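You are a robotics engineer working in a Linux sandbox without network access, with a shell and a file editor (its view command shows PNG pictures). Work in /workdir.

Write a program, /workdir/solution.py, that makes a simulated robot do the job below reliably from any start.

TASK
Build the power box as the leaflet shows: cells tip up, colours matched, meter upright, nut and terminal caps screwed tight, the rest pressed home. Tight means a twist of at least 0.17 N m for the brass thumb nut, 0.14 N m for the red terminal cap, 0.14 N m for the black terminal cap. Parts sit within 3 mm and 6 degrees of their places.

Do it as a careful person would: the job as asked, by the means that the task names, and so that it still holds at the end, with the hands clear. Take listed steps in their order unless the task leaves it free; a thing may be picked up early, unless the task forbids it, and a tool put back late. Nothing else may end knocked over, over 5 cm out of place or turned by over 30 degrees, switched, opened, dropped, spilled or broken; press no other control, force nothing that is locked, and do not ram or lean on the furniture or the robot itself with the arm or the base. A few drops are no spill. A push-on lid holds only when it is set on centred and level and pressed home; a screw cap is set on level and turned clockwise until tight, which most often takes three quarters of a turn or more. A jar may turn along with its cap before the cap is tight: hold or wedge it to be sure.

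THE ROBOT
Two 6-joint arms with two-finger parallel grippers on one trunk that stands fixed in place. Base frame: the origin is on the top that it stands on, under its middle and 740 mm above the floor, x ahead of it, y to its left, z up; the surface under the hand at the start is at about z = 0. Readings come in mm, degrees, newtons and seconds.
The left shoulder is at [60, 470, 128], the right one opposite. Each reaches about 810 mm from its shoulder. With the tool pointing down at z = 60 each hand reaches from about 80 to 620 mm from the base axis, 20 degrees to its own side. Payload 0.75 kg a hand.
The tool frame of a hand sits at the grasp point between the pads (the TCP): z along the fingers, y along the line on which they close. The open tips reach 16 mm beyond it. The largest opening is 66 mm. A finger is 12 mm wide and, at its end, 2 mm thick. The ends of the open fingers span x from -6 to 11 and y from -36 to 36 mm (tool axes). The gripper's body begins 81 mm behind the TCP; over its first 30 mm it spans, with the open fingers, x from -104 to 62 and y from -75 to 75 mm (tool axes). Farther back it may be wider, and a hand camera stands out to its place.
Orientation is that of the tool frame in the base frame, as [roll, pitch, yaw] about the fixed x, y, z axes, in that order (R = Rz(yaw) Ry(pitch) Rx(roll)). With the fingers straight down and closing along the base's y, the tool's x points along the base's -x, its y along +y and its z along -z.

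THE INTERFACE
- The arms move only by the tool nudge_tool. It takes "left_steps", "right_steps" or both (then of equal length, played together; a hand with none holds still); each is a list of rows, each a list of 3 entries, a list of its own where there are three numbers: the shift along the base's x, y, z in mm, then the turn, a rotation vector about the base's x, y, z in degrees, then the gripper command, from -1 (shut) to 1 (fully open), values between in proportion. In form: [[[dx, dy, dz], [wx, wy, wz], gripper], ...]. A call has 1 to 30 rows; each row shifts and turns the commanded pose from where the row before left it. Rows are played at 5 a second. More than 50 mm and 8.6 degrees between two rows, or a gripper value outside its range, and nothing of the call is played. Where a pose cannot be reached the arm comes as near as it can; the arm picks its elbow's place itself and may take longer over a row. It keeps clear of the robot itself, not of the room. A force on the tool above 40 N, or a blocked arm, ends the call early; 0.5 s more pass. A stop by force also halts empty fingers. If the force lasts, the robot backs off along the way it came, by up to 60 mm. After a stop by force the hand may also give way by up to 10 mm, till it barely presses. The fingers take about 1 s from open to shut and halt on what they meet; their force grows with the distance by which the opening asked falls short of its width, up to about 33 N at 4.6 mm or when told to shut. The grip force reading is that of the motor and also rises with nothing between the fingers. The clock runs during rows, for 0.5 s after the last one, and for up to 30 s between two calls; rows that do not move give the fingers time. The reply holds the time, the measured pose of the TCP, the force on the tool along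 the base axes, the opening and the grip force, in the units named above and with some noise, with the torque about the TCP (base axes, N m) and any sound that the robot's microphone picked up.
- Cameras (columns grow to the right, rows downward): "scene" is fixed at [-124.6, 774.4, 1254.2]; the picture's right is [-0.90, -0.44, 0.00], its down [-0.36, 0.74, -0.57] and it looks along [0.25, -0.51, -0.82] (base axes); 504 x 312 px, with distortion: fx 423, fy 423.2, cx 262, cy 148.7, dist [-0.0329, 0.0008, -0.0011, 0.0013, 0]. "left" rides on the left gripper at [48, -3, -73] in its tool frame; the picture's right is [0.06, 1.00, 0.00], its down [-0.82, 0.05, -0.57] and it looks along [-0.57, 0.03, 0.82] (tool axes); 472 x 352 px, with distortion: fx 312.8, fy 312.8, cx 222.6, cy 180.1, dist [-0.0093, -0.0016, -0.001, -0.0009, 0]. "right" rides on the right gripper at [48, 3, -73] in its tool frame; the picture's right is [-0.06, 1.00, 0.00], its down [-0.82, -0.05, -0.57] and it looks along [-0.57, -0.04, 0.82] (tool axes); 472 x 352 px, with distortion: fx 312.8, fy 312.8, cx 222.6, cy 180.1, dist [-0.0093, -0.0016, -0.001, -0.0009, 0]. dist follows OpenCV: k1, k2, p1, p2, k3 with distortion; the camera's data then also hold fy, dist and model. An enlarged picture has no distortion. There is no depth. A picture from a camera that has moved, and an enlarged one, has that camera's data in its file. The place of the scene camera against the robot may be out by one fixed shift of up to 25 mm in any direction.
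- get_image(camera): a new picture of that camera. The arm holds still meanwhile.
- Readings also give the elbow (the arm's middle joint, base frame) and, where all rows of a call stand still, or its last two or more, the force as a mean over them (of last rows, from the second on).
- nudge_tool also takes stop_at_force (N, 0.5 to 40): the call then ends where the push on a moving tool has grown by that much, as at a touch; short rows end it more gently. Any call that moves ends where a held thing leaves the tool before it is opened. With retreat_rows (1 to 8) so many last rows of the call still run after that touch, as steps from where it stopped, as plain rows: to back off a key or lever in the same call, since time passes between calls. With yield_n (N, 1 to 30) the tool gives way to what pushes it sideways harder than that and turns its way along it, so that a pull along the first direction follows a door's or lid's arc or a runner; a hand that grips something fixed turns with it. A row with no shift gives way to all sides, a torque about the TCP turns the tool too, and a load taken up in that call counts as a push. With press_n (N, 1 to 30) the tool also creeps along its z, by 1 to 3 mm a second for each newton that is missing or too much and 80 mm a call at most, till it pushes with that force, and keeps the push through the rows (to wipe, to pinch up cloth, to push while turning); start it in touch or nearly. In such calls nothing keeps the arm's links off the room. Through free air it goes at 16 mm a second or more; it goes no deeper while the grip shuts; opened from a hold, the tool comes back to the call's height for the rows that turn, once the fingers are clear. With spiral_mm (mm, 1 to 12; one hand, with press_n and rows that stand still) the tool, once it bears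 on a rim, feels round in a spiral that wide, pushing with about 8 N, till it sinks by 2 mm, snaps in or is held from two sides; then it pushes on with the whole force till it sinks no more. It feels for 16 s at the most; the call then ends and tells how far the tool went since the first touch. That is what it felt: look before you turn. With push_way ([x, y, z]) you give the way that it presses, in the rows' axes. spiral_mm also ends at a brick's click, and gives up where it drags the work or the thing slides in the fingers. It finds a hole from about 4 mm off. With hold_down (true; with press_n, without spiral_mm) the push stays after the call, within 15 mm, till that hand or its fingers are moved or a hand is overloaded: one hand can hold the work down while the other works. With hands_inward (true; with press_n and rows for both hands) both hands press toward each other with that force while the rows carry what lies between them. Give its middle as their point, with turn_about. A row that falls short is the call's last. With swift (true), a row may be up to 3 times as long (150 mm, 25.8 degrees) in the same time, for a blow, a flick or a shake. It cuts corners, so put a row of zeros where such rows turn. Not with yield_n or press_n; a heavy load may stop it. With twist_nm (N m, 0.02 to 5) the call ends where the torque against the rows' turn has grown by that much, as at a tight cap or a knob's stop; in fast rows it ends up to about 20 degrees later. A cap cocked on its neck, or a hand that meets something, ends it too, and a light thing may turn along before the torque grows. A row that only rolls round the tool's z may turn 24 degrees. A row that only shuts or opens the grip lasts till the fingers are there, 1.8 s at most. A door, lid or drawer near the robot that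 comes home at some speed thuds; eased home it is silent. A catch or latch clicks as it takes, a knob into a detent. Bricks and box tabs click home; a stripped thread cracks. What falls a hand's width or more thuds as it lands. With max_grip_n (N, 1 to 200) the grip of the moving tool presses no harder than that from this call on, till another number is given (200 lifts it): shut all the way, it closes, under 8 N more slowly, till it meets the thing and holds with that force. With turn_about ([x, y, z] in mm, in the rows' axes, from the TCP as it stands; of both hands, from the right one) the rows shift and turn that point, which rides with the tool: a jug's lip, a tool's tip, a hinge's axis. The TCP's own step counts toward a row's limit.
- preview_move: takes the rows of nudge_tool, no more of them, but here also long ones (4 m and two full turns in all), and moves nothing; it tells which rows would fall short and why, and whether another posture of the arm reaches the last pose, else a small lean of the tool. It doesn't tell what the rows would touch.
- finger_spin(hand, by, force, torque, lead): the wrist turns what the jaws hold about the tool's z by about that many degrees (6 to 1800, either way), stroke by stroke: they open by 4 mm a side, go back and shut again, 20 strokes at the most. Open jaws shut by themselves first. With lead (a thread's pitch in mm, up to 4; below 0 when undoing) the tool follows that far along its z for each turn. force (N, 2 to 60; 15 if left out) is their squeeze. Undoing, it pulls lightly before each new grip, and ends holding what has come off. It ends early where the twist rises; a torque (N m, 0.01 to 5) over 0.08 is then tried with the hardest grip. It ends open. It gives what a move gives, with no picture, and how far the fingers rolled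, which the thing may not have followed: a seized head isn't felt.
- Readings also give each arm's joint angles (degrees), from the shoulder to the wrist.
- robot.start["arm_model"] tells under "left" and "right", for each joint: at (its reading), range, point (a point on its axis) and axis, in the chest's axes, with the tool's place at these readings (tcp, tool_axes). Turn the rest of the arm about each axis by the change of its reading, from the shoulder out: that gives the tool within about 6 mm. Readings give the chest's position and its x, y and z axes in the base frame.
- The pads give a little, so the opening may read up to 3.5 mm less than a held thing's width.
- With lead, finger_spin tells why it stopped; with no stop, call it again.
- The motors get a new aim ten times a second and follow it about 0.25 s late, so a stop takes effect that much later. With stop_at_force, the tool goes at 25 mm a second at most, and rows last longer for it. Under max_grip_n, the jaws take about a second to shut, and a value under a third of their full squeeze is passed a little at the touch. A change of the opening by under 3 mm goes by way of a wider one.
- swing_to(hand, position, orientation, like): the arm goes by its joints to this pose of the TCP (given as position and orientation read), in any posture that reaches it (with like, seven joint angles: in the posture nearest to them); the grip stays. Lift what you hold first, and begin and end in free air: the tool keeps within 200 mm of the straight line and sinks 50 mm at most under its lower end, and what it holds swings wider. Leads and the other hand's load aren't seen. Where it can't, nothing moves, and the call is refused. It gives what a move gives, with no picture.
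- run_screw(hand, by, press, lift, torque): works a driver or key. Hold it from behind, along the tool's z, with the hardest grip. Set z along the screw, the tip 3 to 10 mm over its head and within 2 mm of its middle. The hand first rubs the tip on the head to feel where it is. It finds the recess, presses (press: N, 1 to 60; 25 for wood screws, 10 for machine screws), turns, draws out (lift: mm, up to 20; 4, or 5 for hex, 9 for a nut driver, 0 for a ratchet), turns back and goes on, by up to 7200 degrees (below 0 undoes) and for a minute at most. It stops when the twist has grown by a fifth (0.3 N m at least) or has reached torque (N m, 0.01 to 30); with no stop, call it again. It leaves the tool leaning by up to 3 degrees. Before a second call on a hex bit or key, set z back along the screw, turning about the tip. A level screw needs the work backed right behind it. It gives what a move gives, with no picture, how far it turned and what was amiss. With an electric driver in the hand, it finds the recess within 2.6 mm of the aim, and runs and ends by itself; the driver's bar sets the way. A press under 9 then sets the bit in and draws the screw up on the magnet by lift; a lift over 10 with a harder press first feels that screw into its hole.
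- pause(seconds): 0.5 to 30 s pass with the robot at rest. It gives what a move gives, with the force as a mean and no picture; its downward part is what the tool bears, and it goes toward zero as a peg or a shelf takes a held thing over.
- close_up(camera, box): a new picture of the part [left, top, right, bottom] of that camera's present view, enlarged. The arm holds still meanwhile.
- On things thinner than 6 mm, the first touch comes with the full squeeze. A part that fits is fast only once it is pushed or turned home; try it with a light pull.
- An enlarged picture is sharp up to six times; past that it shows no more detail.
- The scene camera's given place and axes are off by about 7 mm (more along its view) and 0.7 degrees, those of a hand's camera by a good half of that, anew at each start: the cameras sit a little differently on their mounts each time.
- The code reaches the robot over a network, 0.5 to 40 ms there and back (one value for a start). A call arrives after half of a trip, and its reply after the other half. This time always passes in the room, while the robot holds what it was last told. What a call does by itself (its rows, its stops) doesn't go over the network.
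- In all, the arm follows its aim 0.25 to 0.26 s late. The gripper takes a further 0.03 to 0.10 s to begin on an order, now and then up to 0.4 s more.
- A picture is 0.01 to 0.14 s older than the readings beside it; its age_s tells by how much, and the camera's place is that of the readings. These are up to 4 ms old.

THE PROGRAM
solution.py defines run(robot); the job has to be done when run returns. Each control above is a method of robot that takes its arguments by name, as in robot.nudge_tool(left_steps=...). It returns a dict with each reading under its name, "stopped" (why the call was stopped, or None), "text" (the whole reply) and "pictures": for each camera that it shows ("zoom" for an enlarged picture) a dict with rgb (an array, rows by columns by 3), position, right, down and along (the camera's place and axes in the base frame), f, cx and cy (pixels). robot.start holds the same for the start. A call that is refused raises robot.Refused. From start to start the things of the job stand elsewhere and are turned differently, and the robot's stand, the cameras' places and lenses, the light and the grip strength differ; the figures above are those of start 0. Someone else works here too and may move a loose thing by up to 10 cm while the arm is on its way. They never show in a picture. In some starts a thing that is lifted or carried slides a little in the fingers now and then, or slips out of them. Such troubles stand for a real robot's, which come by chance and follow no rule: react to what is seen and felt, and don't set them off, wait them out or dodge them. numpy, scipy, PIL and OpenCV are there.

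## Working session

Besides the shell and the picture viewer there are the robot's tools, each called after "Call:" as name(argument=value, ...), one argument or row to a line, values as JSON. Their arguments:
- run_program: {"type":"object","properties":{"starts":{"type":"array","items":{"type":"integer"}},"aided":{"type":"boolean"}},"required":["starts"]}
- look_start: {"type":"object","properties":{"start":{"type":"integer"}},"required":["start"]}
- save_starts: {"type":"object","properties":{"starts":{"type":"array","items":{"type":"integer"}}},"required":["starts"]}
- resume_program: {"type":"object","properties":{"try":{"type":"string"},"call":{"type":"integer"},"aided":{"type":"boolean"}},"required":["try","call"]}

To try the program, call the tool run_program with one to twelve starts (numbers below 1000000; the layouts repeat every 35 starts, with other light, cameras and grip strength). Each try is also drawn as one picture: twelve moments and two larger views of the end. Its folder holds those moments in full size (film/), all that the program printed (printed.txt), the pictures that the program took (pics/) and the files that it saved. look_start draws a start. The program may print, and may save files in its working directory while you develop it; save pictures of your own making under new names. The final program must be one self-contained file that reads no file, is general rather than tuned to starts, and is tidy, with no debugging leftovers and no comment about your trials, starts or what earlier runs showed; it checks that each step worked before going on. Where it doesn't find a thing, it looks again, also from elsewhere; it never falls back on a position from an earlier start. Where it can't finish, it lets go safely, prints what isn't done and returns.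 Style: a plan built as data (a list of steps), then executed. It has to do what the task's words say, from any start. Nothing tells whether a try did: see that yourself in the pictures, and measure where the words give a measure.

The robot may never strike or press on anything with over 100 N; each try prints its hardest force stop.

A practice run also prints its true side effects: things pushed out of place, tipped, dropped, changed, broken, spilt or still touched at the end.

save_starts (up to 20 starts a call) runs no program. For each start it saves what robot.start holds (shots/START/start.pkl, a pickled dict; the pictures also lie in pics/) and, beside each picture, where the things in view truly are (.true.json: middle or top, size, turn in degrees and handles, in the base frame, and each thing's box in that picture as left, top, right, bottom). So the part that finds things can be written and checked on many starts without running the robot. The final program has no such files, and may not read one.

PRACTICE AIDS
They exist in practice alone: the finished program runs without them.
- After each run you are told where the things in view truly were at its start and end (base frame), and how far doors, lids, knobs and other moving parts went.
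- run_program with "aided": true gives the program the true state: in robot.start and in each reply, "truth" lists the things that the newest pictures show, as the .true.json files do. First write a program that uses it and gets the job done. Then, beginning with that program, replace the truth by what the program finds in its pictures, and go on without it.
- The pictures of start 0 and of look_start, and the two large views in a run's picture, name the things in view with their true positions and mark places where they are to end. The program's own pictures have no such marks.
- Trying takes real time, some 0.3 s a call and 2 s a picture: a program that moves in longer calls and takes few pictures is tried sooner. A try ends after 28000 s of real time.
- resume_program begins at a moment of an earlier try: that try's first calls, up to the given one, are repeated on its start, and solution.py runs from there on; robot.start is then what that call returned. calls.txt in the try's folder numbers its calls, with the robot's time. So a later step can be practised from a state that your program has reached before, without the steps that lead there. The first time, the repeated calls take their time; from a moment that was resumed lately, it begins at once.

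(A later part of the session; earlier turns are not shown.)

```bash
cd /workdir; cat build.sh; cat src/head.py 2>/dev/null; cat src/a_geom.py src/b_shape.py src/c_parts.py src/c_jaws.py
```

```text
#!/bin/bash
# dev build: build.sh tail.py
cd /workdir; cat src/head.py src/x_debug.py src/[a-m]_*.py src/x_truth.py $1 > solution.py; python3 -m py_compile solution.py
import copy
import functools
import itertools
import math
from collections import namedtuple

import cv2
import numpy as np
from scipy.optimize import least_squares
from scipy.spatial import cKDTree
from scipy.spatial.transform import Rotation

# ---------------------------------------------------------------- geometry (mm, degrees)

EX, EY, EZ = np.eye(3)


def rx(a):
    c, s = math.cos(math.radians(a)), math.sin(math.radians(a))
    return np.array([[1, 0, 0], [0, c, -s], [0, s, c]])


def ry(a):
    c, s = math.cos(math.radians(a)), math.sin(math.radians(a))
    return np.array([[c, 0, s], [0, 1, 0], [-s, 0, c]])


def rz(a):
    c, s = math.cos(math.radians(a)), math.sin(math.radians(a))
    return np.array([[c, -s, 0], [s, c, 0], [0, 0, 1]])


def rot(vector):
    return cv2.Rodrigues(np.radians(np.asarray(vector, float)))[0]


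def rotvec(R):
    return Rotation.from_matrix(R[:3, :3]).as_rotvec(degrees=True)


def pose(R=None, p=(0, 0, 0)):
    T = np.eye(4)
    if R is not None:
        T[:3, :3] = R
    T[:3, 3] = p
    return T


def nudge(change):
    """The pose given by a shift and a rotation vector."""
    return pose(rot(change[3:]), change[:3])


def shift(x=0.0, y=0.0, z=0.0):
    return pose(p=(x, y, z))


def inv(T):
    return pose(T[:3, :3].T, -T[:3, :3].T @ T[:3, 3])


def apply(T, points):
    return np.asarray(points, float) @ T[:3, :3].T + T[:3, 3]


def norm(v):
    return np.sqrt(np.sum(np.square(v), axis=-1))


def unit(v):
    v = np.asarray(v, float)
    return v / (norm(v)[..., None] + 1e-12)


def wrap(a, period=360.0):
    return (a + period / 2) % period - period / 2


def heading(v):
    return math.degrees(math.atan2(v[1], v[0]))


def angle(a, b):
    return math.degrees(math.acos(np.clip(unit(a) @ unit(b), -1, 1)))


def swing(a, b):
    """The smallest rotation that takes direction a to direction b."""
    return rot(unit(np.cross(a, b)) * angle(a, b))


def about(R, point):
    """The motion that turns everything by R about a point."""
    return pose(R, point - R @ point)


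def blend(A, B, t):
    return pose(rot(t * rotvec(B[:3, :3] @ A[:3, :3].T)) @ A[:3, :3], (1 - t) * A[:3, 3] + t * B[:3, 3])


def gap(A, B):
    """Shift and turn that lead from pose A to pose B."""
    return B[:3, 3] - A[:3, 3], rotvec(B[:3, :3] @ A[:3, :3].T)


# ---------------------------------------------------------------- arm kinematics

HANDS = ("left", "right")
SENSE = {"left": np.array([-1, 1, 1, -1, 1, -1]), "right": np.ones(6)}
SHOULDER = {"left": np.array([60.0, 470.0, 127.8]), "right": np.array([60.0, -470.0, 127.8])}
UPPER_ARM, ELBOW_BEND, FOREARM, HAND_LENGTH = 305.7, 11.27, 300.0, 199.4
JOINT_LOW = np.array([-135, -45, 32, -150, 14, -168.0])
JOINT_HIGH = np.array([135, 64, 166, 150, 121, 168.0])
DOWN = ry(180)


def links(hand, q):
    """Elbow, wrist and tool pose at the given joint angles."""
    R = rz(q[0])
    elbow = SHOULDER[hand] + R @ ry(q[1] + ELBOW_BEND)[:, 2] * UPPER_ARM
    R = R @ ry(q[1] + q[2])
    wrist = elbow + R[:, 2] * FOREARM
    R = R @ rz(q[3]) @ ry(q[4]) @ rz(q[5])
    return elbow, wrist, pose(R, wrist + R[:, 2] * HAND_LENGTH)


def fk(hand, q):
    return links(hand, q)[2]


def ik(hand, T):
    """Joint angles for one tool pose or an array of them; out of reach, the elbow comes out straight."""
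    w = T[..., :3, 3] - HAND_LENGTH * T[..., :3, 2] - SHOULDER[hand]
    reach = norm(w)
    inner = np.arccos(np.clip((UPPER_ARM ** 2 + reach ** 2 - FOREARM ** 2) / (2 * UPPER_ARM * reach), -1, 1))
    bend = np.arccos(np.clip((reach ** 2 - UPPER_ARM ** 2 - FOREARM ** 2) / (2 * UPPER_ARM * FOREARM), -1, 1))
    waist, upper = np.arctan2(w[..., 1], w[..., 0]), np.arccos(w[..., 2] / reach) - inner
    c, s, cf, sf = (f(a)[..., None] for a in (waist, upper + bend) for f in (np.cos, np.sin))
    out, y = c * T[..., 0, :3] + s * T[..., 1, :3], c * T[..., 1, :3] - s * T[..., 0, :3]
    x, z = cf * out - sf * T[..., 2, :3], sf * out + cf * T[..., 2, :3]
    wrist = np.arctan2(y[..., 2], x[..., 2]), np.arccos(np.clip(z[..., 2], -1, 1)), np.arctan2(z[..., 1], -z[..., 0])
    return np.degrees(np.stack([waist, upper, bend, *wrist], -1)) + [0, -ELBOW_BEND, ELBOW_BEND, 0, 0, 0]


def leeway(q):
    """Degrees that are left to the nearest end of a joint's working range."""
    return np.minimum(q - JOINT_LOW, JOINT_HIGH - q).min(-1)


# ---------------------------------------------------------------- shapes made of upright prisms

Prism = namedtuple("Prism", "round x y a b z0 z1 colour bevel holes")


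def box(x, y, length, width, z0=0, z1=0, colour=None, bevel=0.0, holes=()):
    return Prism(False, x, y, length / 2, width / 2, z0, z1, colour, bevel, holes)


def disc(x, y, diameter, z0=0, z1=0, colour=None, bevel=0.0, holes=()):
    return Prism(True, x, y, diameter / 2, diameter / 2, z0, z1, colour, bevel, holes)


class Shape:
    """A solid that can be hit by rays, measured against points and asked for its edges."""

    def __init__(self, *prisms):
        self.prisms = prisms
        self.owners = [i for i, p in enumerate(prisms) for _ in p.holes]
        outlines = list(prisms) + [h for p in prisms for h in p.holes]
        self.round = np.array([p.round for p in outlines])
        self.plan = np.array([(p.x, p.y, p.a, p.b) for p in outlines], float)
        self.heights = np.array([(p.z0, p.z1) for p in prisms], float)
        self.colours = np.array([p.colour or (np.nan,) * 3 for p in prisms], float)
        self.low = np.min([(p.x - p.a, p.y - p.b, p.z0) for p in prisms], axis=0)
        self.high = np.max([(p.x + p.a, p.y + p.b, p.z1) for p in prisms], axis=0)
        self.middle, self.radius = (self.low + self.high) / 2, norm(self.high - self.low) / 2
        self.corners = np.array(list(itertools.product(*zip(self.low, self.high))))
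        self.samples = {}

    def cast(self, eye, rays):
        """For each ray the depth of its first hit, the prism hit, and whether on a flat end."""
        rays = np.where(np.abs(rays) < 1e-9, 1e-9, rays).T
        enter = np.empty((len(self.plan), rays.shape[1]))
        leave = np.empty_like(enter)
        x, y, a, b = (self.plan[~self.round] - [eye[0], eye[1], 0, 0]).T[:, :, None]
        tx, ty, wx, wy = x / rays[0], y / rays[1], a / np.abs(rays[0]), b / np.abs(rays[1])
        enter[~self.round], leave[~self.round] = np.maximum(tx - wx, ty - wy), np.minimum(tx + wx, ty + wy)
        x, y, a, b = (self.plan[self.round] - [eye[0], eye[1], 0, 0]).T[:, :, None]
        flat = rays[0] ** 2 + rays[1] ** 2
        t = (x * rays[0] + y * rays[1]) / flat
        w = t * t - (x * x + y * y - a * a) / flat
        w = np.where(w > 0, np.sqrt(np.abs(w)), -1.0)
        enter[self.round], leave[self.round] = t - w, t + w
        n = len(self.prisms)
        tz = (self.heights.mean(1) - eye[2])[:, None] / rays[2]
        wz = np.diff(self.heights) / 2 / np.abs(rays[2])
        near, far = np.maximum(enter[:n], tz - wz), np.minimum(leave[:n], tz + wz)
        for hole, i in enumerate(self.owners, n):
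            near[i] = np.where((enter[hole] <= near[i]) & (near[i] < leave[hole]), leave[hole], near[i])
        near[(near > far) | (near < 0)] = np.inf
        hit, each = near.argmin(0), np.arange(rays.shape[1])
        return near[hit, each], hit, near[hit, each] == (tz - wz)[hit, each]

    def distance(self, points):
        """Distance of each point from the solid, holes ignored; below 0 inside."""
        n = len(self.prisms)
        x, y, a, b = self.plan[:n].T[:, :, None]
        dx, dy = np.abs(points[:, 0] - x), np.abs(points[:, 1] - y)
        square = np.hypot(np.maximum(dx - a, 0), np.maximum(dy - b, 0)) + np.minimum(np.maximum(dx - a, dy - b), 0)
        side = np.where(self.round[:n, None], np.hypot(dx, dy) - a, square)
        up = np.abs(points[:, 2] - self.heights.mean(1)[:, None]) - np.diff(self.heights) / 2
        return (np.hypot(np.maximum(side, 0), np.maximum(up, 0)) + np.minimum(np.maximum(side, up), 0)).min(0)

    def cloud(self):
        """Points on the tops and walls, close enough together to keep a finger out."""
        points = []
        for p in (p for p in self.prisms if p.z1 - p.z0 > 0.5):
            step = 5.0 if max(p.a, p.b) < 45 else 9.0
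            xs, ys = (np.linspace(-half, half, int(2 * half / step) + 2) for half in (p.a, p.b))
            top = np.array(list(itertools.product(xs, ys)))
            rim = top[(np.abs(top) > [p.a - 0.01, p.b - 0.01]).any(1)]
            if p.round:
                rim = np.array([rz(a)[:2, 0] for a in np.linspace(0, 360, int(p.a) + 5, endpoint=False)]) * p.a
                top = np.vstack([rim, top[norm(top) < p.a - 2]])
            layers = [(top, p.z1)] + [(rim, z) for z in np.arange(p.z1 - 2 * step, p.z0 - 0.1, -2 * step)]
            points += [np.column_stack([flat + [p.x, p.y], np.full(len(flat), z)]) for flat, z in layers]
        return np.concatenate(points)

    def creases(self, spacing):
        """Points on all rims and corners: place, direction, the two face normals and the bevel."""
        if spacing not in self.samples:
            rows = []

            def line(start, way, length, n1, n2, bevel):
                count = max(2, int(length / spacing + 0.37))
                rows.extend([*(start + way * length * (i + 1) / (count + 1)), *way, *n1, *n2, bevel]
                            for i in range(count))

            for p in self.prisms:
                ends = [(p.z1, EZ)] + ([(p.z0, -EZ)] if p.z1 - p.z0 > 1.5 else [])
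                for o, out in [(p, 1)] + [(h, -1) for h in p.holes]:
                    c = np.array([o.x, o.y, 0.0])
                    if o.round:
                        count = max(10, int(2 * math.pi * o.a / spacing + 0.37))
                        for (z, up), i in itertools.product(ends, range(count)):
                            n, t, _ = rz(360 * i / count).T
                            rows.append([*(c + n * o.a + EZ * z), *t, *(n * out), *up, o.bevel])
                        continue
                    for n, t, a, b in ((EX, EY, o.a, o.b), (EY, -EX, o.b, o.a), (-EX, -EY, o.a, o.b), (-EY, EX, o.b, o.a)):
                        for z, up in ends:
                            line(c + n * a - t * b + EZ * z, t, 2 * b, n * out, up, o.bevel)
                        if p.z1 - p.z0 > 4:
                            line(c + n * a + t * b + EZ * p.z0, EZ, p.z1 - p.z0, n * out, t * out, o.bevel)
            self.samples[spacing] = np.array(rows)
        return self.samples[spacing]

    def edges(self, eye, spacing):
        """Edge points as seen from the eye: place just outside, place on the bevel, direction."""
        rows = self.creases(spacing)
        sharp, way, n1, n2, bevel = rows[:, :3], rows[:, 3:6], rows[:, 6:9], rows[:, 9:12], rows[:, 12:]
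        front1, front2 = np.sum((eye - sharp) * n1, 1) > 0, np.sum((eye - sharp) * n2, 1) > 0
        out = unit(np.cross(way, eye - sharp))
        out *= np.sign(np.sum(out * (n1 + n2), 1))[:, None]
        out = np.where((front1 & front2)[:, None], unit(n1 + n2), out)
        seen = front1 | front2
        found = [((sharp + 0.02 * (n1 + n2))[seen], (sharp + bevel * (out - n1 - n2))[seen], way[seen])]
        for p in self.prisms:
            away = math.hypot(eye[0] - p.x, eye[1] - p.y)
            if p.round and p.z1 - p.z0 > 3 and away > p.a * 1.05:
                count = max(2, int((p.z1 - p.z0) / spacing + 0.37))
                axis = np.array([p.x, p.y, 0]) + np.linspace(p.z0, p.z1, count + 2)[1:-1, None] * EZ
                for side in (1, -1):
                    turn = heading(eye - axis[0]) + side * math.degrees(math.acos(p.a / away))
                    out = rz(turn)[:, 0]
                    found.append((axis + out * (p.a + 0.02), axis + out * p.a, np.tile(EZ, (count, 1))))
        return [np.concatenate(column) for column in zip(*found)]


# ---------------------------------------------------------------- the kit (origin of each part: middle of its underside)

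WOOD, CARD, WHITE, GREY, BLACK = (165, 132, 92), (175, 165, 130), (220, 215, 200), (150, 147, 140), (38, 37, 35)
RED, BLUE, YELLOW, GREEN, OLIVE = (175, 42, 36), (45, 88, 175), (200, 165, 32), (40, 130, 75), (74, 85, 50)
ORANGE, COPPER, BRASS, SMOKE = (210, 108, 42), (130, 68, 32), (130, 98, 20), (105, 98, 78)

CELL_PLACES = [(x, y) for x in (-51, -77, -25) for y in (27, -27)]
FUSE_PLACES = {"red": (6, RED), "blue": (27, BLUE), "yellow": (48, YELLOW)}

BASE = Shape(
    box(0, 0, 210, 122, 0, 12, BLACK, 1.5), box(0, 0, 192, 102, 12, 20, GREY, 1.5),
    *[disc(x, y, 25.3, 20, 37.5, BLACK, 0, [disc(x, y, 19.2)]) for x, y in CELL_PLACES],
    *[disc(x, 0, 6, 20, top, None, 1) for x, top in ((-81, 97), (-51, 106), (-21, 97))],
    *[box(x, -27, 12, 33, 20, 32, colour, 0, [box(x, -27, 4, 25)]) for x, colour in FUSE_PLACES.values()],
    *[box(x, 26, 25, 25, 20, 32, BLACK, 0, [box(x, 26, 17, 17)]) for x in (11, 44)],
    box(80, 0, 13, 59, 20, 32, BLACK, 0, [box(80, 0, 5, 51)]))
HOOD = Shape(
    box(0, 0, 200, 110, 0, 100, SMOKE, 0, [box(0, 0, 194, 104)]),
    box(0, 0, 200, 110, 100, 104, OLIVE, 0, [disc(74, y, 29.3) for y in (-28, 28)]),
    disc(36, 0, 6, 104, 116, None, 0.8), disc(-70, -30, 22, 104, 107, RED, 0.3), disc(-70, 30, 22, 104, 107, BLACK, 0.3),
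    *[disc(-70, y, 6, 107, 119, BRASS, 1) for y in (-30, 30)],
    box(0, 0, 12, 80, 123, 136, BLACK, 2), *[box(0, y, 10, 10, 104, 123, BLACK, 1) for y in (-35, 35)])
TRAY = Shape(
    box(0, 0, 194, 184, 0, 5, CARD),
    *[disc(x, y, 25.3, 5, 22.5, GREY, 0, [disc(x, y, 20)]) for x in (-23, -73) for y in (-20, 25, 70)],
    *[box(56, y, 33, 12.5, 5, 17, GREY, 0, [box(56, y, 25, 4)]) for y in (-4.5, 32.5, 69.5)],
    box(48.5, -64, 59, 13.5, 5, 17, GREY, 0, [box(48.5, -64, 51, 5)]))
CELL = Shape(disc(0, 0, 18, 0, 54, GREEN), disc(0, 0, 18, 54, 63, WHITE), disc(0, 0, 18, 63, 64, GREEN, 0.8),
             disc(0, 0, 8.6, 64, 65, None))
PLATE = Shape(box(0, 0, 80, 60, 0, 8, ORANGE, 0.3, [disc(x, 0, 7.4) for x in (-30, 0, 30)]),
              *[box(0, y, 68.5, 8.2, 8, 8.1, COPPER) for y in (-22, 22)])
NUT = Shape(disc(0, 0, 25, 5, 15, BRASS, 0.5, [disc(0, 0, 7)]), disc(0, 0, 14, 0, 5, BRASS, 0, [disc(0, 0, 7)]))
WIDER_NUT = Shape(disc(0, 0, 29.6, 0, 16, BRASS, 0, [disc(0, 0, 8.8)]))
RELAY = Shape(box(0, 0, 25, 25, 10, 36, BLACK, 1.6), box(0, 0, 16, 16, 0, 10, None, 0.5),
              box(0, 0, 16.8, 16.8, 36, 36.1, WHITE, 0, [box(0, 0, 14.2, 14.2)]))
CHARGER = Shape(box(0, 0, 16, 65.4, 12, 55, GREY, 0.3), box(0, 0, 4, 50, 0, 12, GREEN, 0.3))
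KNOB = Shape(disc(0, 0, 22, 0, 18, ORANGE, 1.3))
METER = Shape(disc(0, 0, 36, 13.5, 26, WHITE, 1.2), disc(0, 0, 28, 0, 13.5, None, 0.5),
              disc(0, 0, 31.8, 26, 26.1, BLACK, 0, [box(0, 8.5, 40, 30)]))
OUTLET = Shape(disc(0, 0, 36, 13.5, 26, BLUE, 1.2), disc(0, 0, 28, 0, 13.5, None, 0.5),
               *[box(0, y, 14.6, 5.9, 26, 26.1, WHITE) for y in (-4.7, 4.7)],
               *[box(0, y, 12.6, 3.8, 26.1, 26.2, BLACK) for y in (-4.7, 4.7)])


def fuse_shape(colour):
    return Shape(box(0, 0, 9, 29, 12, 33, colour, 1), box(0, 0, 3, 24, 0, 12, None))


def cap_shape(colour):
    return Shape(disc(0, 0, 24.5, 0, 20, colour, 2.5))


# ---------------------------------------------------------------- the gripper, in its tool frame

WIDEST, TIP = 66.0, 16.0


class Jaws:
    """The two fingers at some opening, as their own camera sees them."""

    middle, radius = np.zeros(3), 50.0

    def __init__(self, opening):
        pad = opening / 2 - 0.1
        self.front, self.back, self.outer = np.array([[8.5, pad, TIP], [-1.5, pad, TIP], [8.5, pad + 1.6, TIP]])
        self.outer_way, self.back_way = np.array([0.189, 0.472, -1]), np.array([-0.363, 0.101, -1])

    def rims(self):
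        """Points on the fingers' outline, its direction there and the step of tone across it."""
        points, ways = [], []
        for a, b, count in ((self.outer + 30 * self.outer_way, self.outer, 30), (self.outer, self.front, 2),
                            (self.front, self.back, 14), (self.back, self.back + 45 * self.back_way, 30)):
            line, way = np.linspace(a, b, count + 2)[1:-1], np.tile(unit(b - a), (count, 1))
            points += [line, line * [1, -1, 1]]
            ways += [way, way * [-1, 1, -1]]
        points = np.concatenate(points)
        return points, np.concatenate(ways), np.tile([1.0, 0.2, 0.3], (len(points), 1))

    def hulls(self):
        """The corners of each finger."""
        corners = np.array([(x, y, TIP - depth) for depth in (0, 62)
                            for x, y in itertools.product(*zip((self.outer + depth * self.outer_way)[:2],
                                                               (self.back + depth * self.back_way)[:2]))])
        return corners, corners * [1, -1, 1]


def gripper_distance(points, opening):
    """Roughly how far points of the tool frame are from the gripper; below 0 inside."""
    def most(*values):
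        return functools.reduce(np.maximum, values)

    x, y, back = points[..., 0], np.abs(points[..., 1]), TIP - points[..., 2]
    out = y - opening / 2
    finger = most(-back, back - 90, x - 9 - 0.19 * back, np.minimum(-6 - x, -2 - 0.37 * back - x) * 0.95,
                  np.abs(x) - 25, -out, (out - 2.2 - 0.48 * back) * 0.9, out - 29)
    rail = most(84 - back, back - 130, np.abs(x) - 22, y - 78)
    bracket = most(95 - back, back - 165, -106 - x, x, y - 30)
    camera = most(86 - back, back - 125, -x, x - 64, y - 25)
    wrist = most(97 - back, back - 255, np.abs(x) - 42, y - 48)
    return -most(-finger, -rail, -bracket, -camera, -wrist)


BODY_CORNERS = np.array([(x, y * side, z) for side in (-1, 1) for x, y, z in (
    (-106, 30, -79), (-106, 30, -149), (64, 25, -70), (64, 25, -109), (22, 78, -68), (-22, 78, -68),
    (42, 48, -239), (-42, 48, -239))], float)
TIP_CORNERS = np.array([(-6, 0, TIP), (8.5, 0, TIP)])
```

```bash
cd /workdir; cat src/d_vision.py src/e_arm.py
```

```text
# ---------------------------------------------------------------- pictures and model fitting

PIXEL_ORIGIN = 0.5
TONE_AXES = np.array([[1 / 3, 1 / 3, 1 / 3], [1.0, -1.0, 0.0], [0.45, 0.45, -0.9]], np.float32)
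PAINTS = [BLUE, RED, YELLOW, ORANGE, GREEN, BLACK, OLIVE, WHITE, CARD, WOOD]
UNSEEN = len(PAINTS)


def tone(rgb):
    """Log brightness and two colour differences, the latter nearly free of shadows."""
    return np.log(np.asarray(rgb, np.float32) + 12) @ TONE_AXES.T


def paint(rgb):
    """Sorts white balanced colours by paint, as places in PAINTS."""
    light, red, warm = np.moveaxis(tone(rgb), -1, 0)
    rules = [warm < -0.1, (red > 0.36) & (warm < 1.08 * red), (warm > 0.6) & (warm > 2.3 * red) & (red > 0), red > 0.4,
             (red < -0.13) & (warm > 0.5 * red + 0.08), (light < 3.65) | (light + 2 * warm < 4.6) & (warm < 0.3),
             (warm - 4 * red > 0.2) & (red < 0.03) & (warm > 0.18), warm < 0.17, (red < 0.125) | (warm < 0.26), light > 0]
    return np.select(rules, range(len(PAINTS)), UNSEEN).astype(np.uint8)


class View:
    """One picture without distortion, its camera's pose, and a mask of what the fingers hide."""

    def __init__(self, picture, camera=None):
        self.rgb, self.f = np.ascontiguousarray(picture["rgb"]), picture["f"]
        self.centre = np.array([picture["cx"], picture["cy"]]) - PIXEL_ORIGIN
        self.size = np.array(self.rgb.shape[1::-1])
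        u, _, v = np.linalg.svd(np.column_stack([picture[k] for k in ("right", "down", "along")]))
        self.read = pose(u @ v, picture["position"])
        self.camera = self.read if camera is None else camera
        self.hidden = np.zeros(self.rgb.shape[:2], np.uint8)
        self.smooth = cv2.GaussianBlur(self.rgb.astype(np.float32), (0, 0), 0.8)
        self.tones = {}

    def tone(self, blur):
        if blur not in self.tones:
            self.tones[blur] = tone(cv2.GaussianBlur(self.rgb.astype(np.float32), (0, 0), blur))
        return self.tones[blur]

    def placed(self, camera, masked=True):
        """The same picture with its camera's pose given in another frame."""
        other = copy.copy(self)
        other.camera, other.hidden = camera, self.hidden * masked
        return other

    def project(self, points):
        local = apply(inv(self.camera), points)
        return local[..., :2] / np.maximum(local[..., 2:], 1.0) * self.f + self.centre

    def rays(self, pixels):
        flat = (np.asarray(pixels, float) - self.centre) / self.f
        return np.concatenate([flat, np.ones_like(flat[..., :1])], -1) @ self.camera[:3, :3].T

    def on_level(self, pixels, z):
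        """Where the pixels' rays meet the level plane at height z."""
        rays, eye = self.rays(pixels), self.camera[:3, 3]
        return eye + rays * ((z - eye[2]) / np.minimum(rays[..., 2:], -1e-3))

    def shows(self, pixels, border=3):
        u, v = np.clip(np.round(pixels), 0, self.size - 1).astype(int).T
        return np.all((pixels > border) & (pixels < self.size - 1 - border), axis=-1) & (self.hidden[v, u] == 0)

    def scale(self, point):
        """Pixels for each mm at a point."""
        return self.f / max(apply(inv(self.camera), point)[2], 20.0)


def sample(image, pixels):
    return cv2.remap(image, pixels.astype(np.float32), None, cv2.INTER_LINEAR, borderMode=cv2.BORDER_REPLICATE)


def render(bodies, eye, rays):
    """Depth, shaded colour and body number along each ray; bodies are (shape, pose) pairs."""
    depth, colour, owner = np.full(len(rays), np.inf), np.full((len(rays), 3), np.nan), np.full(len(rays), -1)
    ways = unit(rays)
    for number, (shape, T) in enumerate(bodies):
        middle = apply(T, shape.middle) - eye
        some = np.flatnonzero(middle @ middle - (ways @ middle) ** 2 < shape.radius ** 2)
        if len(some):
            t, prism, flat = shape.cast(apply(inv(T), eye), rays[some] @ T[:3, :3])
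            first = t < depth[some]
            light = np.where(flat[first], 0.65 + 0.35 * abs(T[2, 2]), 0.9 - 0.25 * abs(T[2, 2]))
            some = some[first]
            depth[some], colour[some], owner[some] = t[first], shape.colours[prism[first]] * light[:, None], number
    return depth, colour, owner


def outline_of(view, shape, T, others=(), ground=WOOD, pitch=7.0):
    """The edges of a body that the view should show, about pitch pixels apart."""
    if shape is Jaws:
        return Outline(view, *Jaws(view.opening).rims(), T)
    eye, bodies = view.camera[:3, 3], [(shape, T), *others]
    spacing = 1.5 ** round(math.log(max(pitch / view.scale(apply(T, shape.middle)), 0.7), 1.5))
    outside, points, ways = shape.edges(apply(inv(T), eye), spacing)
    rays = apply(T, outside) - eye
    across = np.cross(unit(rays), ways @ T[:3, :3].T)
    keep = view.shows(view.project(rays + eye)) & (norm(across) > 0.2)
    keep[keep] = (1 - render(bodies, eye, rays[keep])[0]) * norm(rays[keep]) < 0.3
    points, ways, rays, across = points[keep], ways[keep], rays[keep], unit(across[keep])
    far = norm(rays)
    aside = across * np.maximum(0.1, 0.6 * far / view.f)[:, None]
    depth, colour, _ = render(bodies, eye, np.concatenate([rays - aside, rays + aside]))
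    if ground is not None:
        colour[np.isinf(depth)] = ground
    step = np.diff(tone(colour).reshape(2, len(rays), 3), axis=0)[0]
    solid = (depth.reshape(2, len(rays)) - 1) * far < 1 + 6 * norm(aside)
    keep = solid.any(0) & ~((norm(step) < 0.05) & solid.all(0))
    return Outline(view, points[keep], ways[keep], step[keep], T)


class Outline:
    """Edge points of one body in one view, with the change of tone that is expected across each."""

    def __init__(self, view, points, ways, step, T):
        keep = view.shows(view.project(apply(T, points)))
        self.view, self.points, self.ways, step = view, points[keep], ways[keep], step[keep]
        self.signed, coloured = norm(step) > 0.2, norm(step[:, 1:]) > 0.35
        self.stress = np.where(coloured[:, None], [0.5, 1, 1], 1).astype(np.float32)[:, None]
        self.step = np.where(self.signed[:, None], unit(step * self.stress[:, 0]), 0.0).astype(np.float32)
        self.weight = np.where(self.signed, np.where(coloured, 1.5, 1.0), np.where(np.isnan(step[:, 0]), 1.0, 0.3))

    def pixels(self, T):
        """Pixel and unit normal of each point."""
        at = self.view.project(apply(T, self.points))
        along = unit(self.view.project(apply(T, self.points + 0.1 * self.ways)) - at)
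        return at, np.column_stack([-along[:, 1], along[:, 0]])

    def strength(self, slope, blur):
        """How well slopes of tone (points by places by 3) look like these edges, as a step of tone."""
        slope = slope * self.stress
        size = norm(slope) + 1e-6
        along = np.maximum(np.sum(slope * self.step[:, None], -1), 0)
        return np.where(self.signed[:, None], along * np.minimum(1.5 * along / size, 1), size) * 2.5 * math.hypot(blur, 1.2)

    def seek(self, T, reach):
        """Up to three edges near each point: their offsets along its normal and their worth from 0 to 1."""
        at, normal = self.pixels(T)
        offsets = np.arange(-reach - 2, reach + 3.0)
        grid = at[:, None] + normal[:, None] * offsets[:, None]
        side = normal[:, None, ::-1] * [1.6, -1.6]
        smooth = self.view.smooth
        rgb = (sample(smooth, grid) + sample(smooth, grid + side) + sample(smooth, grid - side)) / 3
        level = cv2.blur(rgb, (9, 1), borderType=cv2.BORDER_REPLICATE) + 12
        change = (rgb[:, 2:] - rgb[:, :-2]) / 2
        strength = self.strength(change / level[:, 1:-1] @ TONE_AXES.T, 0.8)
        steep = norm(change @ TONE_AXES.T)
        left, mid, right = steep[:, :-2], steep[:, 1:-1], steep[:, 2:]
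        worth = np.where((mid >= left) & (mid > right), strength[:, 1:-1] ** 2, 0)
        worth = worth / (worth + 0.22 ** 2)
        place = offsets[2:-2] + 0.5 * (right - left) / np.maximum(2 * mid - left - right, 1e-6)
        best = np.argsort(-worth, axis=1)[:, :3]
        return at, normal, np.take_along_axis(place, best, 1), np.take_along_axis(worth, best, 1)

    def slide(self, T, reach):
        """The shift in the picture, up to reach pixels, under which the edges fit best, and how well."""
        at, normal = self.pixels(T)
        stride = max(1.5, reach / 14)
        blur = 1.2 if stride < 2.5 else 2.5
        steps = np.arange(-reach, reach + 0.1, stride)
        shifts = np.stack(np.meshgrid(steps, steps), -1).reshape(-1, 2)
        grid, image = at[:, None] + shifts, self.view.tone(blur)
        slope = (sample(image, grid + normal[:, None]) - sample(image, grid - normal[:, None])) / 2
        worth = self.strength(slope, blur) ** 2
        score = self.weight @ (worth / (worth + 0.4 ** 2)) / self.weight.sum()
        best = np.argmax(score * (1 - 0.1 * (norm(shifts) / reach) ** 2))
        return shifts[best], score[best]


Fit = namedtuple("Fit", "T score count information")


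def spread(shifts, turns, axes=np.eye(3)):
    """Information on a pose whose shifts and turns along the given axes are known that well."""
    frame = np.kron(np.eye(2), axes[:3, :3])
    return frame @ np.diag(np.concatenate([np.ones(3) * shifts, np.ones(3) * turns]) ** -2.0) @ frame.T


def moved(T, pivot, change):
    """The pose after a shift and a turn (six numbers) about a point of its body."""
    return shift(*change[:3]) @ about(rot(change[3:]), apply(T, pivot)) @ T


def change_between(A, B, pivot):
    return np.concatenate([apply(B, pivot) - apply(A, pivot), gap(A, B)[1]])


def edge_slopes(view, points, normals, pivot):
    """Pixels that each edge point moves along its normal for each mm and degree that its body moves."""
    R = view.camera[:3, :3]
    local = (points - view.camera[:3, 3]) @ R
    depth = local[:, 2:]
    push = np.column_stack([normals, -np.sum(normals * local[:, :2], 1) / depth[:, 0]]) * (view.f / depth) @ R.T
    return np.column_stack([push, np.radians(np.cross(points - pivot, push))])


def fit(views, shape, guess, prior, others=(), reaches=(10, 5, 3), ground=WOOD, start=None, pitch=7.0):
    """The pose near a guess at which the shape's edges lie on edges of the pictures."""
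    T, score, count, seen = (guess if start is None else start), 0.0, 0, np.zeros((6, 6))
    for reach in reaches:
        outlines = [o for o in (outline_of(v, shape, T, others, ground, pitch) for v in views) if len(o.points) > 5]
        if not outlines:
            return Fit(T, 0.0, 0, np.zeros((6, 6)))
        sought = [o.seek(T, reach) for o in outlines]
        weights = np.concatenate([o.weight for o in outlines])
        worth = np.concatenate([s[3] for s in sought])
        count = len(weights)
        for width in np.maximum(reach * np.array([0.6, 0.45, 0.3, 0.2]), 0.8):
            misses = np.concatenate([place - np.sum((o.view.project(apply(T, o.points)) - at) * normal, 1)[:, None]
                                     for o, (at, normal, place, _) in zip(outlines, sought)])
            J = np.concatenate([edge_slopes(o.view, apply(T, o.points), s[1], apply(T, shape.middle))
                                for o, s in zip(outlines, sought)])
            share = worth * np.exp(-0.5 * np.minimum((misses / width) ** 2, 60))
            share *= (weights / (share.sum(1) + 0.25))[:, None] / (width ** 2 * max(1.0, count / 150))
            seen = J.T @ (J * share.sum(1)[:, None])
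            pull = J.T @ np.sum(share * misses, 1) + prior @ change_between(T, guess, shape.middle)
            T = moved(T, shape.middle, np.linalg.solve(seen + prior, pull))
        score = weights @ np.max(worth * np.exp(-0.5 * np.minimum((misses / 1.3) ** 2, 60)), 1) / weights.sum()
    return Fit(T, score, count, seen)


def slid(view, shape, T, reach, others=(), ground=WOOD):
    """The pose moved across the view, by up to reach mm, to where its edges fit best, and how well."""
    middle = apply(T, shape.middle)
    scale = view.scale(middle)
    outline = outline_of(view, shape, T, others, ground, max(8.0, shape.radius * scale / 10))
    if len(outline.points) < 8:
        return T, 0.0
    pixels, score = outline.slide(T, max(3.0, reach * scale))
    return shift(*(view.camera[:3, :2] @ pixels / scale)) @ T, score


# ---------------------------------------------------------------- one arm with its gripper and camera

ROW_SHIFT, ROW_TURN = 46.0, 8.2
LAG = np.array([0.1, 0.58, 0.28, 0.18, 0.22, 0.15])      # a moving joint stops this short of its aim
STICK = np.array([0.3, 0.72, 0.52, 0.4, 0.5, 0.43])      # a joint at rest needs its aim this far away
SCATTER = np.array([0.1, 0.12, 0.14, 0.12, 0.15, 0.17])  # and lands this far from where it should
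STIFFNESS = np.array([43, 265, 227, 78, 37, 10.4])       # N m for each radian that a joint is off its aim


class Failed(Exception):
    """A step did not work this time."""


class Arm:
    """Poses are true ones: errors holds what corrects the joint readings, the tool and the camera's mount."""

    def __init__(self, robot, hand):
        self.robot, self.hand, self.side = robot, hand, 1 if hand == "left" else -1
        self.errors, self.gains, self.grip = np.zeros(18), np.ones(3), WIDEST
        self.held, self.hold, self.parked, self.heard = None, None, False, []
        self.note(robot.start)
        self.aim, self.axis = self.q.copy(), self.order(self.q)[:3, 2]
        self.lens = View(robot.start["pictures"][hand])
        self.given_mount = inv(fk(hand, self.q)) @ self.lens.read
        self.lens.q, self.lens.opening = self.q, WIDEST
        self.adopt(self.lens)

    def note(self, reply):
        reading = {key[len(self.hand) + 1:]: value for key, value in reply.items() if key.startswith(self.hand + "_")}
        self.reply, self.opening, self.force = reply, reading["opening"], np.array(reading["force"])
        self.q = np.delete(reading["joint angles"], 2) * SENSE[self.hand]
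        self.refine(pose(Rotation.from_euler("xyz", reading["orientation"], degrees=True).as_matrix(), reading["position"]))

    def refine(self, read_tool):
        q = ik(self.hand, read_tool)
        if np.abs(q - self.q).max() < 6:
            self.q = q

    def tool_at(self, q, errors=None):
        errors = self.errors if errors is None else errors
        return fk(self.hand, q + errors[:6]) @ nudge(errors[6:12])

    def mount(self, errors=None):
        return nudge((self.errors if errors is None else errors)[12:]) @ self.given_mount

    def joints_for(self, T):
        return ik(self.hand, T @ inv(nudge(self.errors[6:12]))) - self.errors[:6]

    @property
    def tool(self):
        return self.tool_at(self.q)

    @property
    def load(self):
        """Shape and pose in the tool frame of what the hand holds."""
        return self.held and (self.held.shape, self.hold)

    @property
    def command(self):
        return float(np.clip(self.grip / WIDEST * 2 - 1, -1, 1))

    def sag(self, q):
        """How far the arm's weight turns each joint from what it is told."""
        elbow, wrist, tool = links(self.hand, q)
        elbow, wrist, hand = (np.array([elbow, wrist, wrist + 80 * tool[:3, 2]]) - SHOULDER[self.hand]) @ rz(q[0])[:, 0]
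        return np.array([0, (4 * hand + 3 * elbow + wrist) / 2550, (hand - elbow) / 800, 0, (hand - wrist) / 800, 0])

    def order(self, aim):
        """The pose to ask for so that the joints aim at these angles."""
        return fk(self.hand, aim - self.sag(aim))

    def call(self, control, **arguments):
        self.note(getattr(self.robot, control)(**arguments))
        self.heard += [line[7:] for line in self.reply["text"].splitlines() if line.startswith("heard: ")]
        if self.reply["stopped"]:
            self.aim, self.axis = self.q + self.sag(self.q), fk(self.hand, self.q)[:3, 2]
        TRACE(self, control, arguments)  #DBG

    def send(self, aims=(), rest=0, **limits):
        """Plays joint aims as rows and tells whether they all ran."""
        rows, command = [], self.command
        for aim in aims:
            step, turn = gap(self.order(self.aim), self.order(aim))
            count = int(max(norm(step) / 49.5, norm(turn) / 8.5)) + 1
            rows += [[(step / count).tolist(), (turn / count).tolist(), command]] * count
            self.aim, self.axis = np.array(aim), rot(turn) @ self.axis
        rows += [[[0, 0, 0], [0, 0, 0], command]] * rest
        for first in range(0, len(rows), 30):
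            self.call("nudge_tool", **{self.hand + "_steps": rows[first:first + 30]}, **limits)
            if self.reply["stopped"]:
                return False
        return True

    def anchor(self, before):
        """After a move in free air, the joints' friction tells where their aims must lie."""
        went = self.q - before
        self.aim = np.where(np.abs(went) > 0.2, self.q + LAG * np.sign(went), np.clip(self.aim, self.q - STICK, self.q + STICK))
        self.axis = unit(6 * self.axis + self.order(self.aim)[:3, 2])

    def timetable(self, stations, pace=1.0):
        """One joint aim for each row on the way through the stations, easing off and in."""
        dense = np.vstack([self.q] + [np.linspace(a, b, int(np.abs(b - a).max() / 3) + 2)[1:]
                                      for a, b in zip([self.q, *stations], stations)])
        tools = [fk(self.hand, q) for q in dense]
        rows = np.cumsum([0] + [max(norm(step) / ROW_SHIFT, norm(turn) / ROW_TURN, 1e-6) / pace
                                for step, turn in map(gap, tools, tools[1:])])
        count = int(rows[-1] + 2.05) if rows[-1] > 0.4 else 1
        speeds = np.minimum.reduce([np.ones(count), 0.6 + np.arange(count), 0.35 + 0.65 * np.arange(count)[::-1]])
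        marks = np.cumsum(speeds) / speeds.sum() * rows[-1]
        return np.column_stack([np.interp(marks, rows, column) for column in dense.T])

    def follow(self, stations, pace=1.0, rest=0):
        """Goes through joint positions in free air."""
        aims = self.timetable(stations, pace)
        before = aims[-3].copy() if len(aims) > 2 else self.q
        aims += LAG * np.clip(np.diff(aims, axis=0, prepend=[self.q]) / 0.15, -1, 1)
        if not self.send(aims, rest):
            raise Failed(f"the {self.hand} arm was stopped: {self.reply['stopped']}")
        self.anchor(before)

    def line(self, T, start=None):
        """Joint positions along the straight way to a tool pose."""
        start = self.tool if start is None else start
        count = int(norm(T[:3, 3] - start[:3, 3]) / 15) + 1
        return [self.joints_for(blend(start, T, (i + 1) / count)) for i in range(count)]

    def miss(self, q, T, point):
        """Shift and turn from the tool at q to the pose T, for a point of the tool; and their slopes by joint."""
        here = self.tool_at(q)
        slopes = [change_between(here, self.tool_at(q + 0.01 * way), point) * 100 for way in np.eye(6)]
        return change_between(here, T, point), np.column_stack(slopes)

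    def settle(self, T, across=0.8, up=1.5, turn=1.2, point=(0, 0, 0), sinking=False, tries=6):
        """Servos onto a pose, each time with the joints that promise most. Sinking leaves height to the shoulder."""
        allowed = np.array([across, across, up, turn, turn, turn])
        joints = (0, 2, 3, 4, 5) if sinking else range(6)
        for _ in range(tries):
            miss, slopes = self.miss(self.q, T, point)
            if sinking:
                along = slopes[:, 1] / slopes[2, 1]
                miss, slopes = miss - along * miss[2], slopes - np.outer(along * [1, 1, 0, 1, 1, 1], slopes[2])
            LOG("   settle", miss)  #DBG
            miss, slopes = miss / allowed, slopes / allowed[:, None]
            if norm(miss[:2]) < 1 and np.abs(miss).max() < 1:
                return True
            choices = []
            for some in (list(c) for count in range(1, 7) for c in itertools.combinations(joints, count)):
                step = np.zeros(6)
                step[some] = np.linalg.lstsq(slopes[:, some], miss, rcond=None)[0]
                step = np.sign(step) * np.clip(np.abs(step), STICK - LAG, 6)
                choices.append((norm(miss - slopes @ step) ** 2 + np.sum((slopes * SCATTER)[:, some] ** 2), step))
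            step, before = min(choices, key=lambda choice: choice[0])[1], self.q
            ahead = np.maximum(np.abs(step) + LAG, (self.aim - before) * np.sign(step) + 0.1)
            if not self.send([before + np.sign(step) * ahead]):
                return False
            self.anchor(before)
        return False

    def strain(self, q, force, point):
        """How far the aims must lie beyond q for a point of the tool to exert a force."""
        slopes = self.miss(q, np.eye(4), point)[1][:3]
        strain = np.degrees(np.degrees(force @ slopes) / 1000 / STIFFNESS)
        return strain + np.clip(strain, -LAG, LAG)

    def push(self, force, point, T=None, rows=2):
        """Presses down with a point of the tool, where it is or on the way to a pose."""
        q = self.q if T is None else self.joints_for(T)
        return self.send(np.linspace(self.aim, q + self.strain(q, -EZ * force, point), rows + 1)[1:])

    def roll(self, degrees, pace=23.0, **limits):
        """Turns the last joint alone, clockwise as the hand looks, and tells whether it got all the way."""
        count = int(abs(degrees) / pace) + 1
        self.aim = self.aim + np.eye(6)[5] * degrees
        row = [[0, 0, 0], (self.axis * degrees / count).tolist(), self.command]
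        self.call("nudge_tool", **{self.hand + "_steps": [row] * count}, **limits)
        return not self.reply["stopped"]

    def open(self, width):
        self.grip = width
        self.send(rest=1)

    def look(self, point=None, span=None):
        """A picture of the whole view, or of span mm around a point."""
        size = self.lens.size
        half, centre = size / 2, size / 2
        if point is not None:
            self.lens.camera = self.tool @ self.mount()
            half = half * np.clip(span * self.lens.scale(point) / size[1], 1 / 6, 1)
            centre = np.clip(self.lens.project(point), half, size - half)
        frame = np.round(np.concatenate([centre - half, centre + half])).astype(int).tolist()
        view = View(self.robot.close_up(camera=self.hand, box=frame)["pictures"]["zoom"])
        self.refine(view.read @ inv(self.given_mount))
        view.arm, view.q, view.opening = self, self.q, self.opening
        KEEP(self, view)  #DBG
        return self.adopt(view)

    def adopt(self, view):
        """Gives one of this arm's pictures its true camera pose and its finger mask."""
        view.camera, view.hidden = self.mount(), np.zeros_like(view.hidden)
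        for hull in Jaws(view.opening).hulls():
            outline = cv2.convexHull(np.round(view.project(hull)).astype(np.int32))
            cv2.fillConvexPoly(view.hidden, outline, 1)
            cv2.polylines(view.hidden, [outline], True, 1, int(5 + view.f / 150))
        view.camera = self.tool_at(view.q) @ self.mount()
        return view

    def gazes(self, point, distances, slants):
        """Joint positions, high over the table, at which the camera looks at a point; and the camera's poses."""
        mount, tools = self.mount(), []
        for turn, slant, roll in itertools.product(range(-75, 76, 25), slants, range(-90, 91, 45)):
            R = rz(heading(point - SHOULDER[self.hand]) + turn) @ ry(35 - slant) @ DOWN
            R = rot(R @ mount[:3, 2] * roll) @ R
            tools += [pose(R, point - R @ (mount[:3, 2] * distance + mount[:3, 3])) for distance in distances]
        tools = np.array(tools)
        q = self.joints_for(tools)
        x, y, z = np.moveaxis(tools[:, :3, :3] @ np.vstack([BODY_CORNERS, TIP_CORNERS]).T + tools[:, :3, 3:], 1, 0)
        free = (z > np.where(x > 430, 290, 190)) & (np.hypot(x, y) > 120) & (np.abs(y) < 540) & (x > 0) & (x < 540)
        safe = free.all(1) & (leeway(q) > 3) & (q[:, 1] > -18) & (tools[:, 2, 2] < -0.5)
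        return q[safe], tools[safe] @ mount
```

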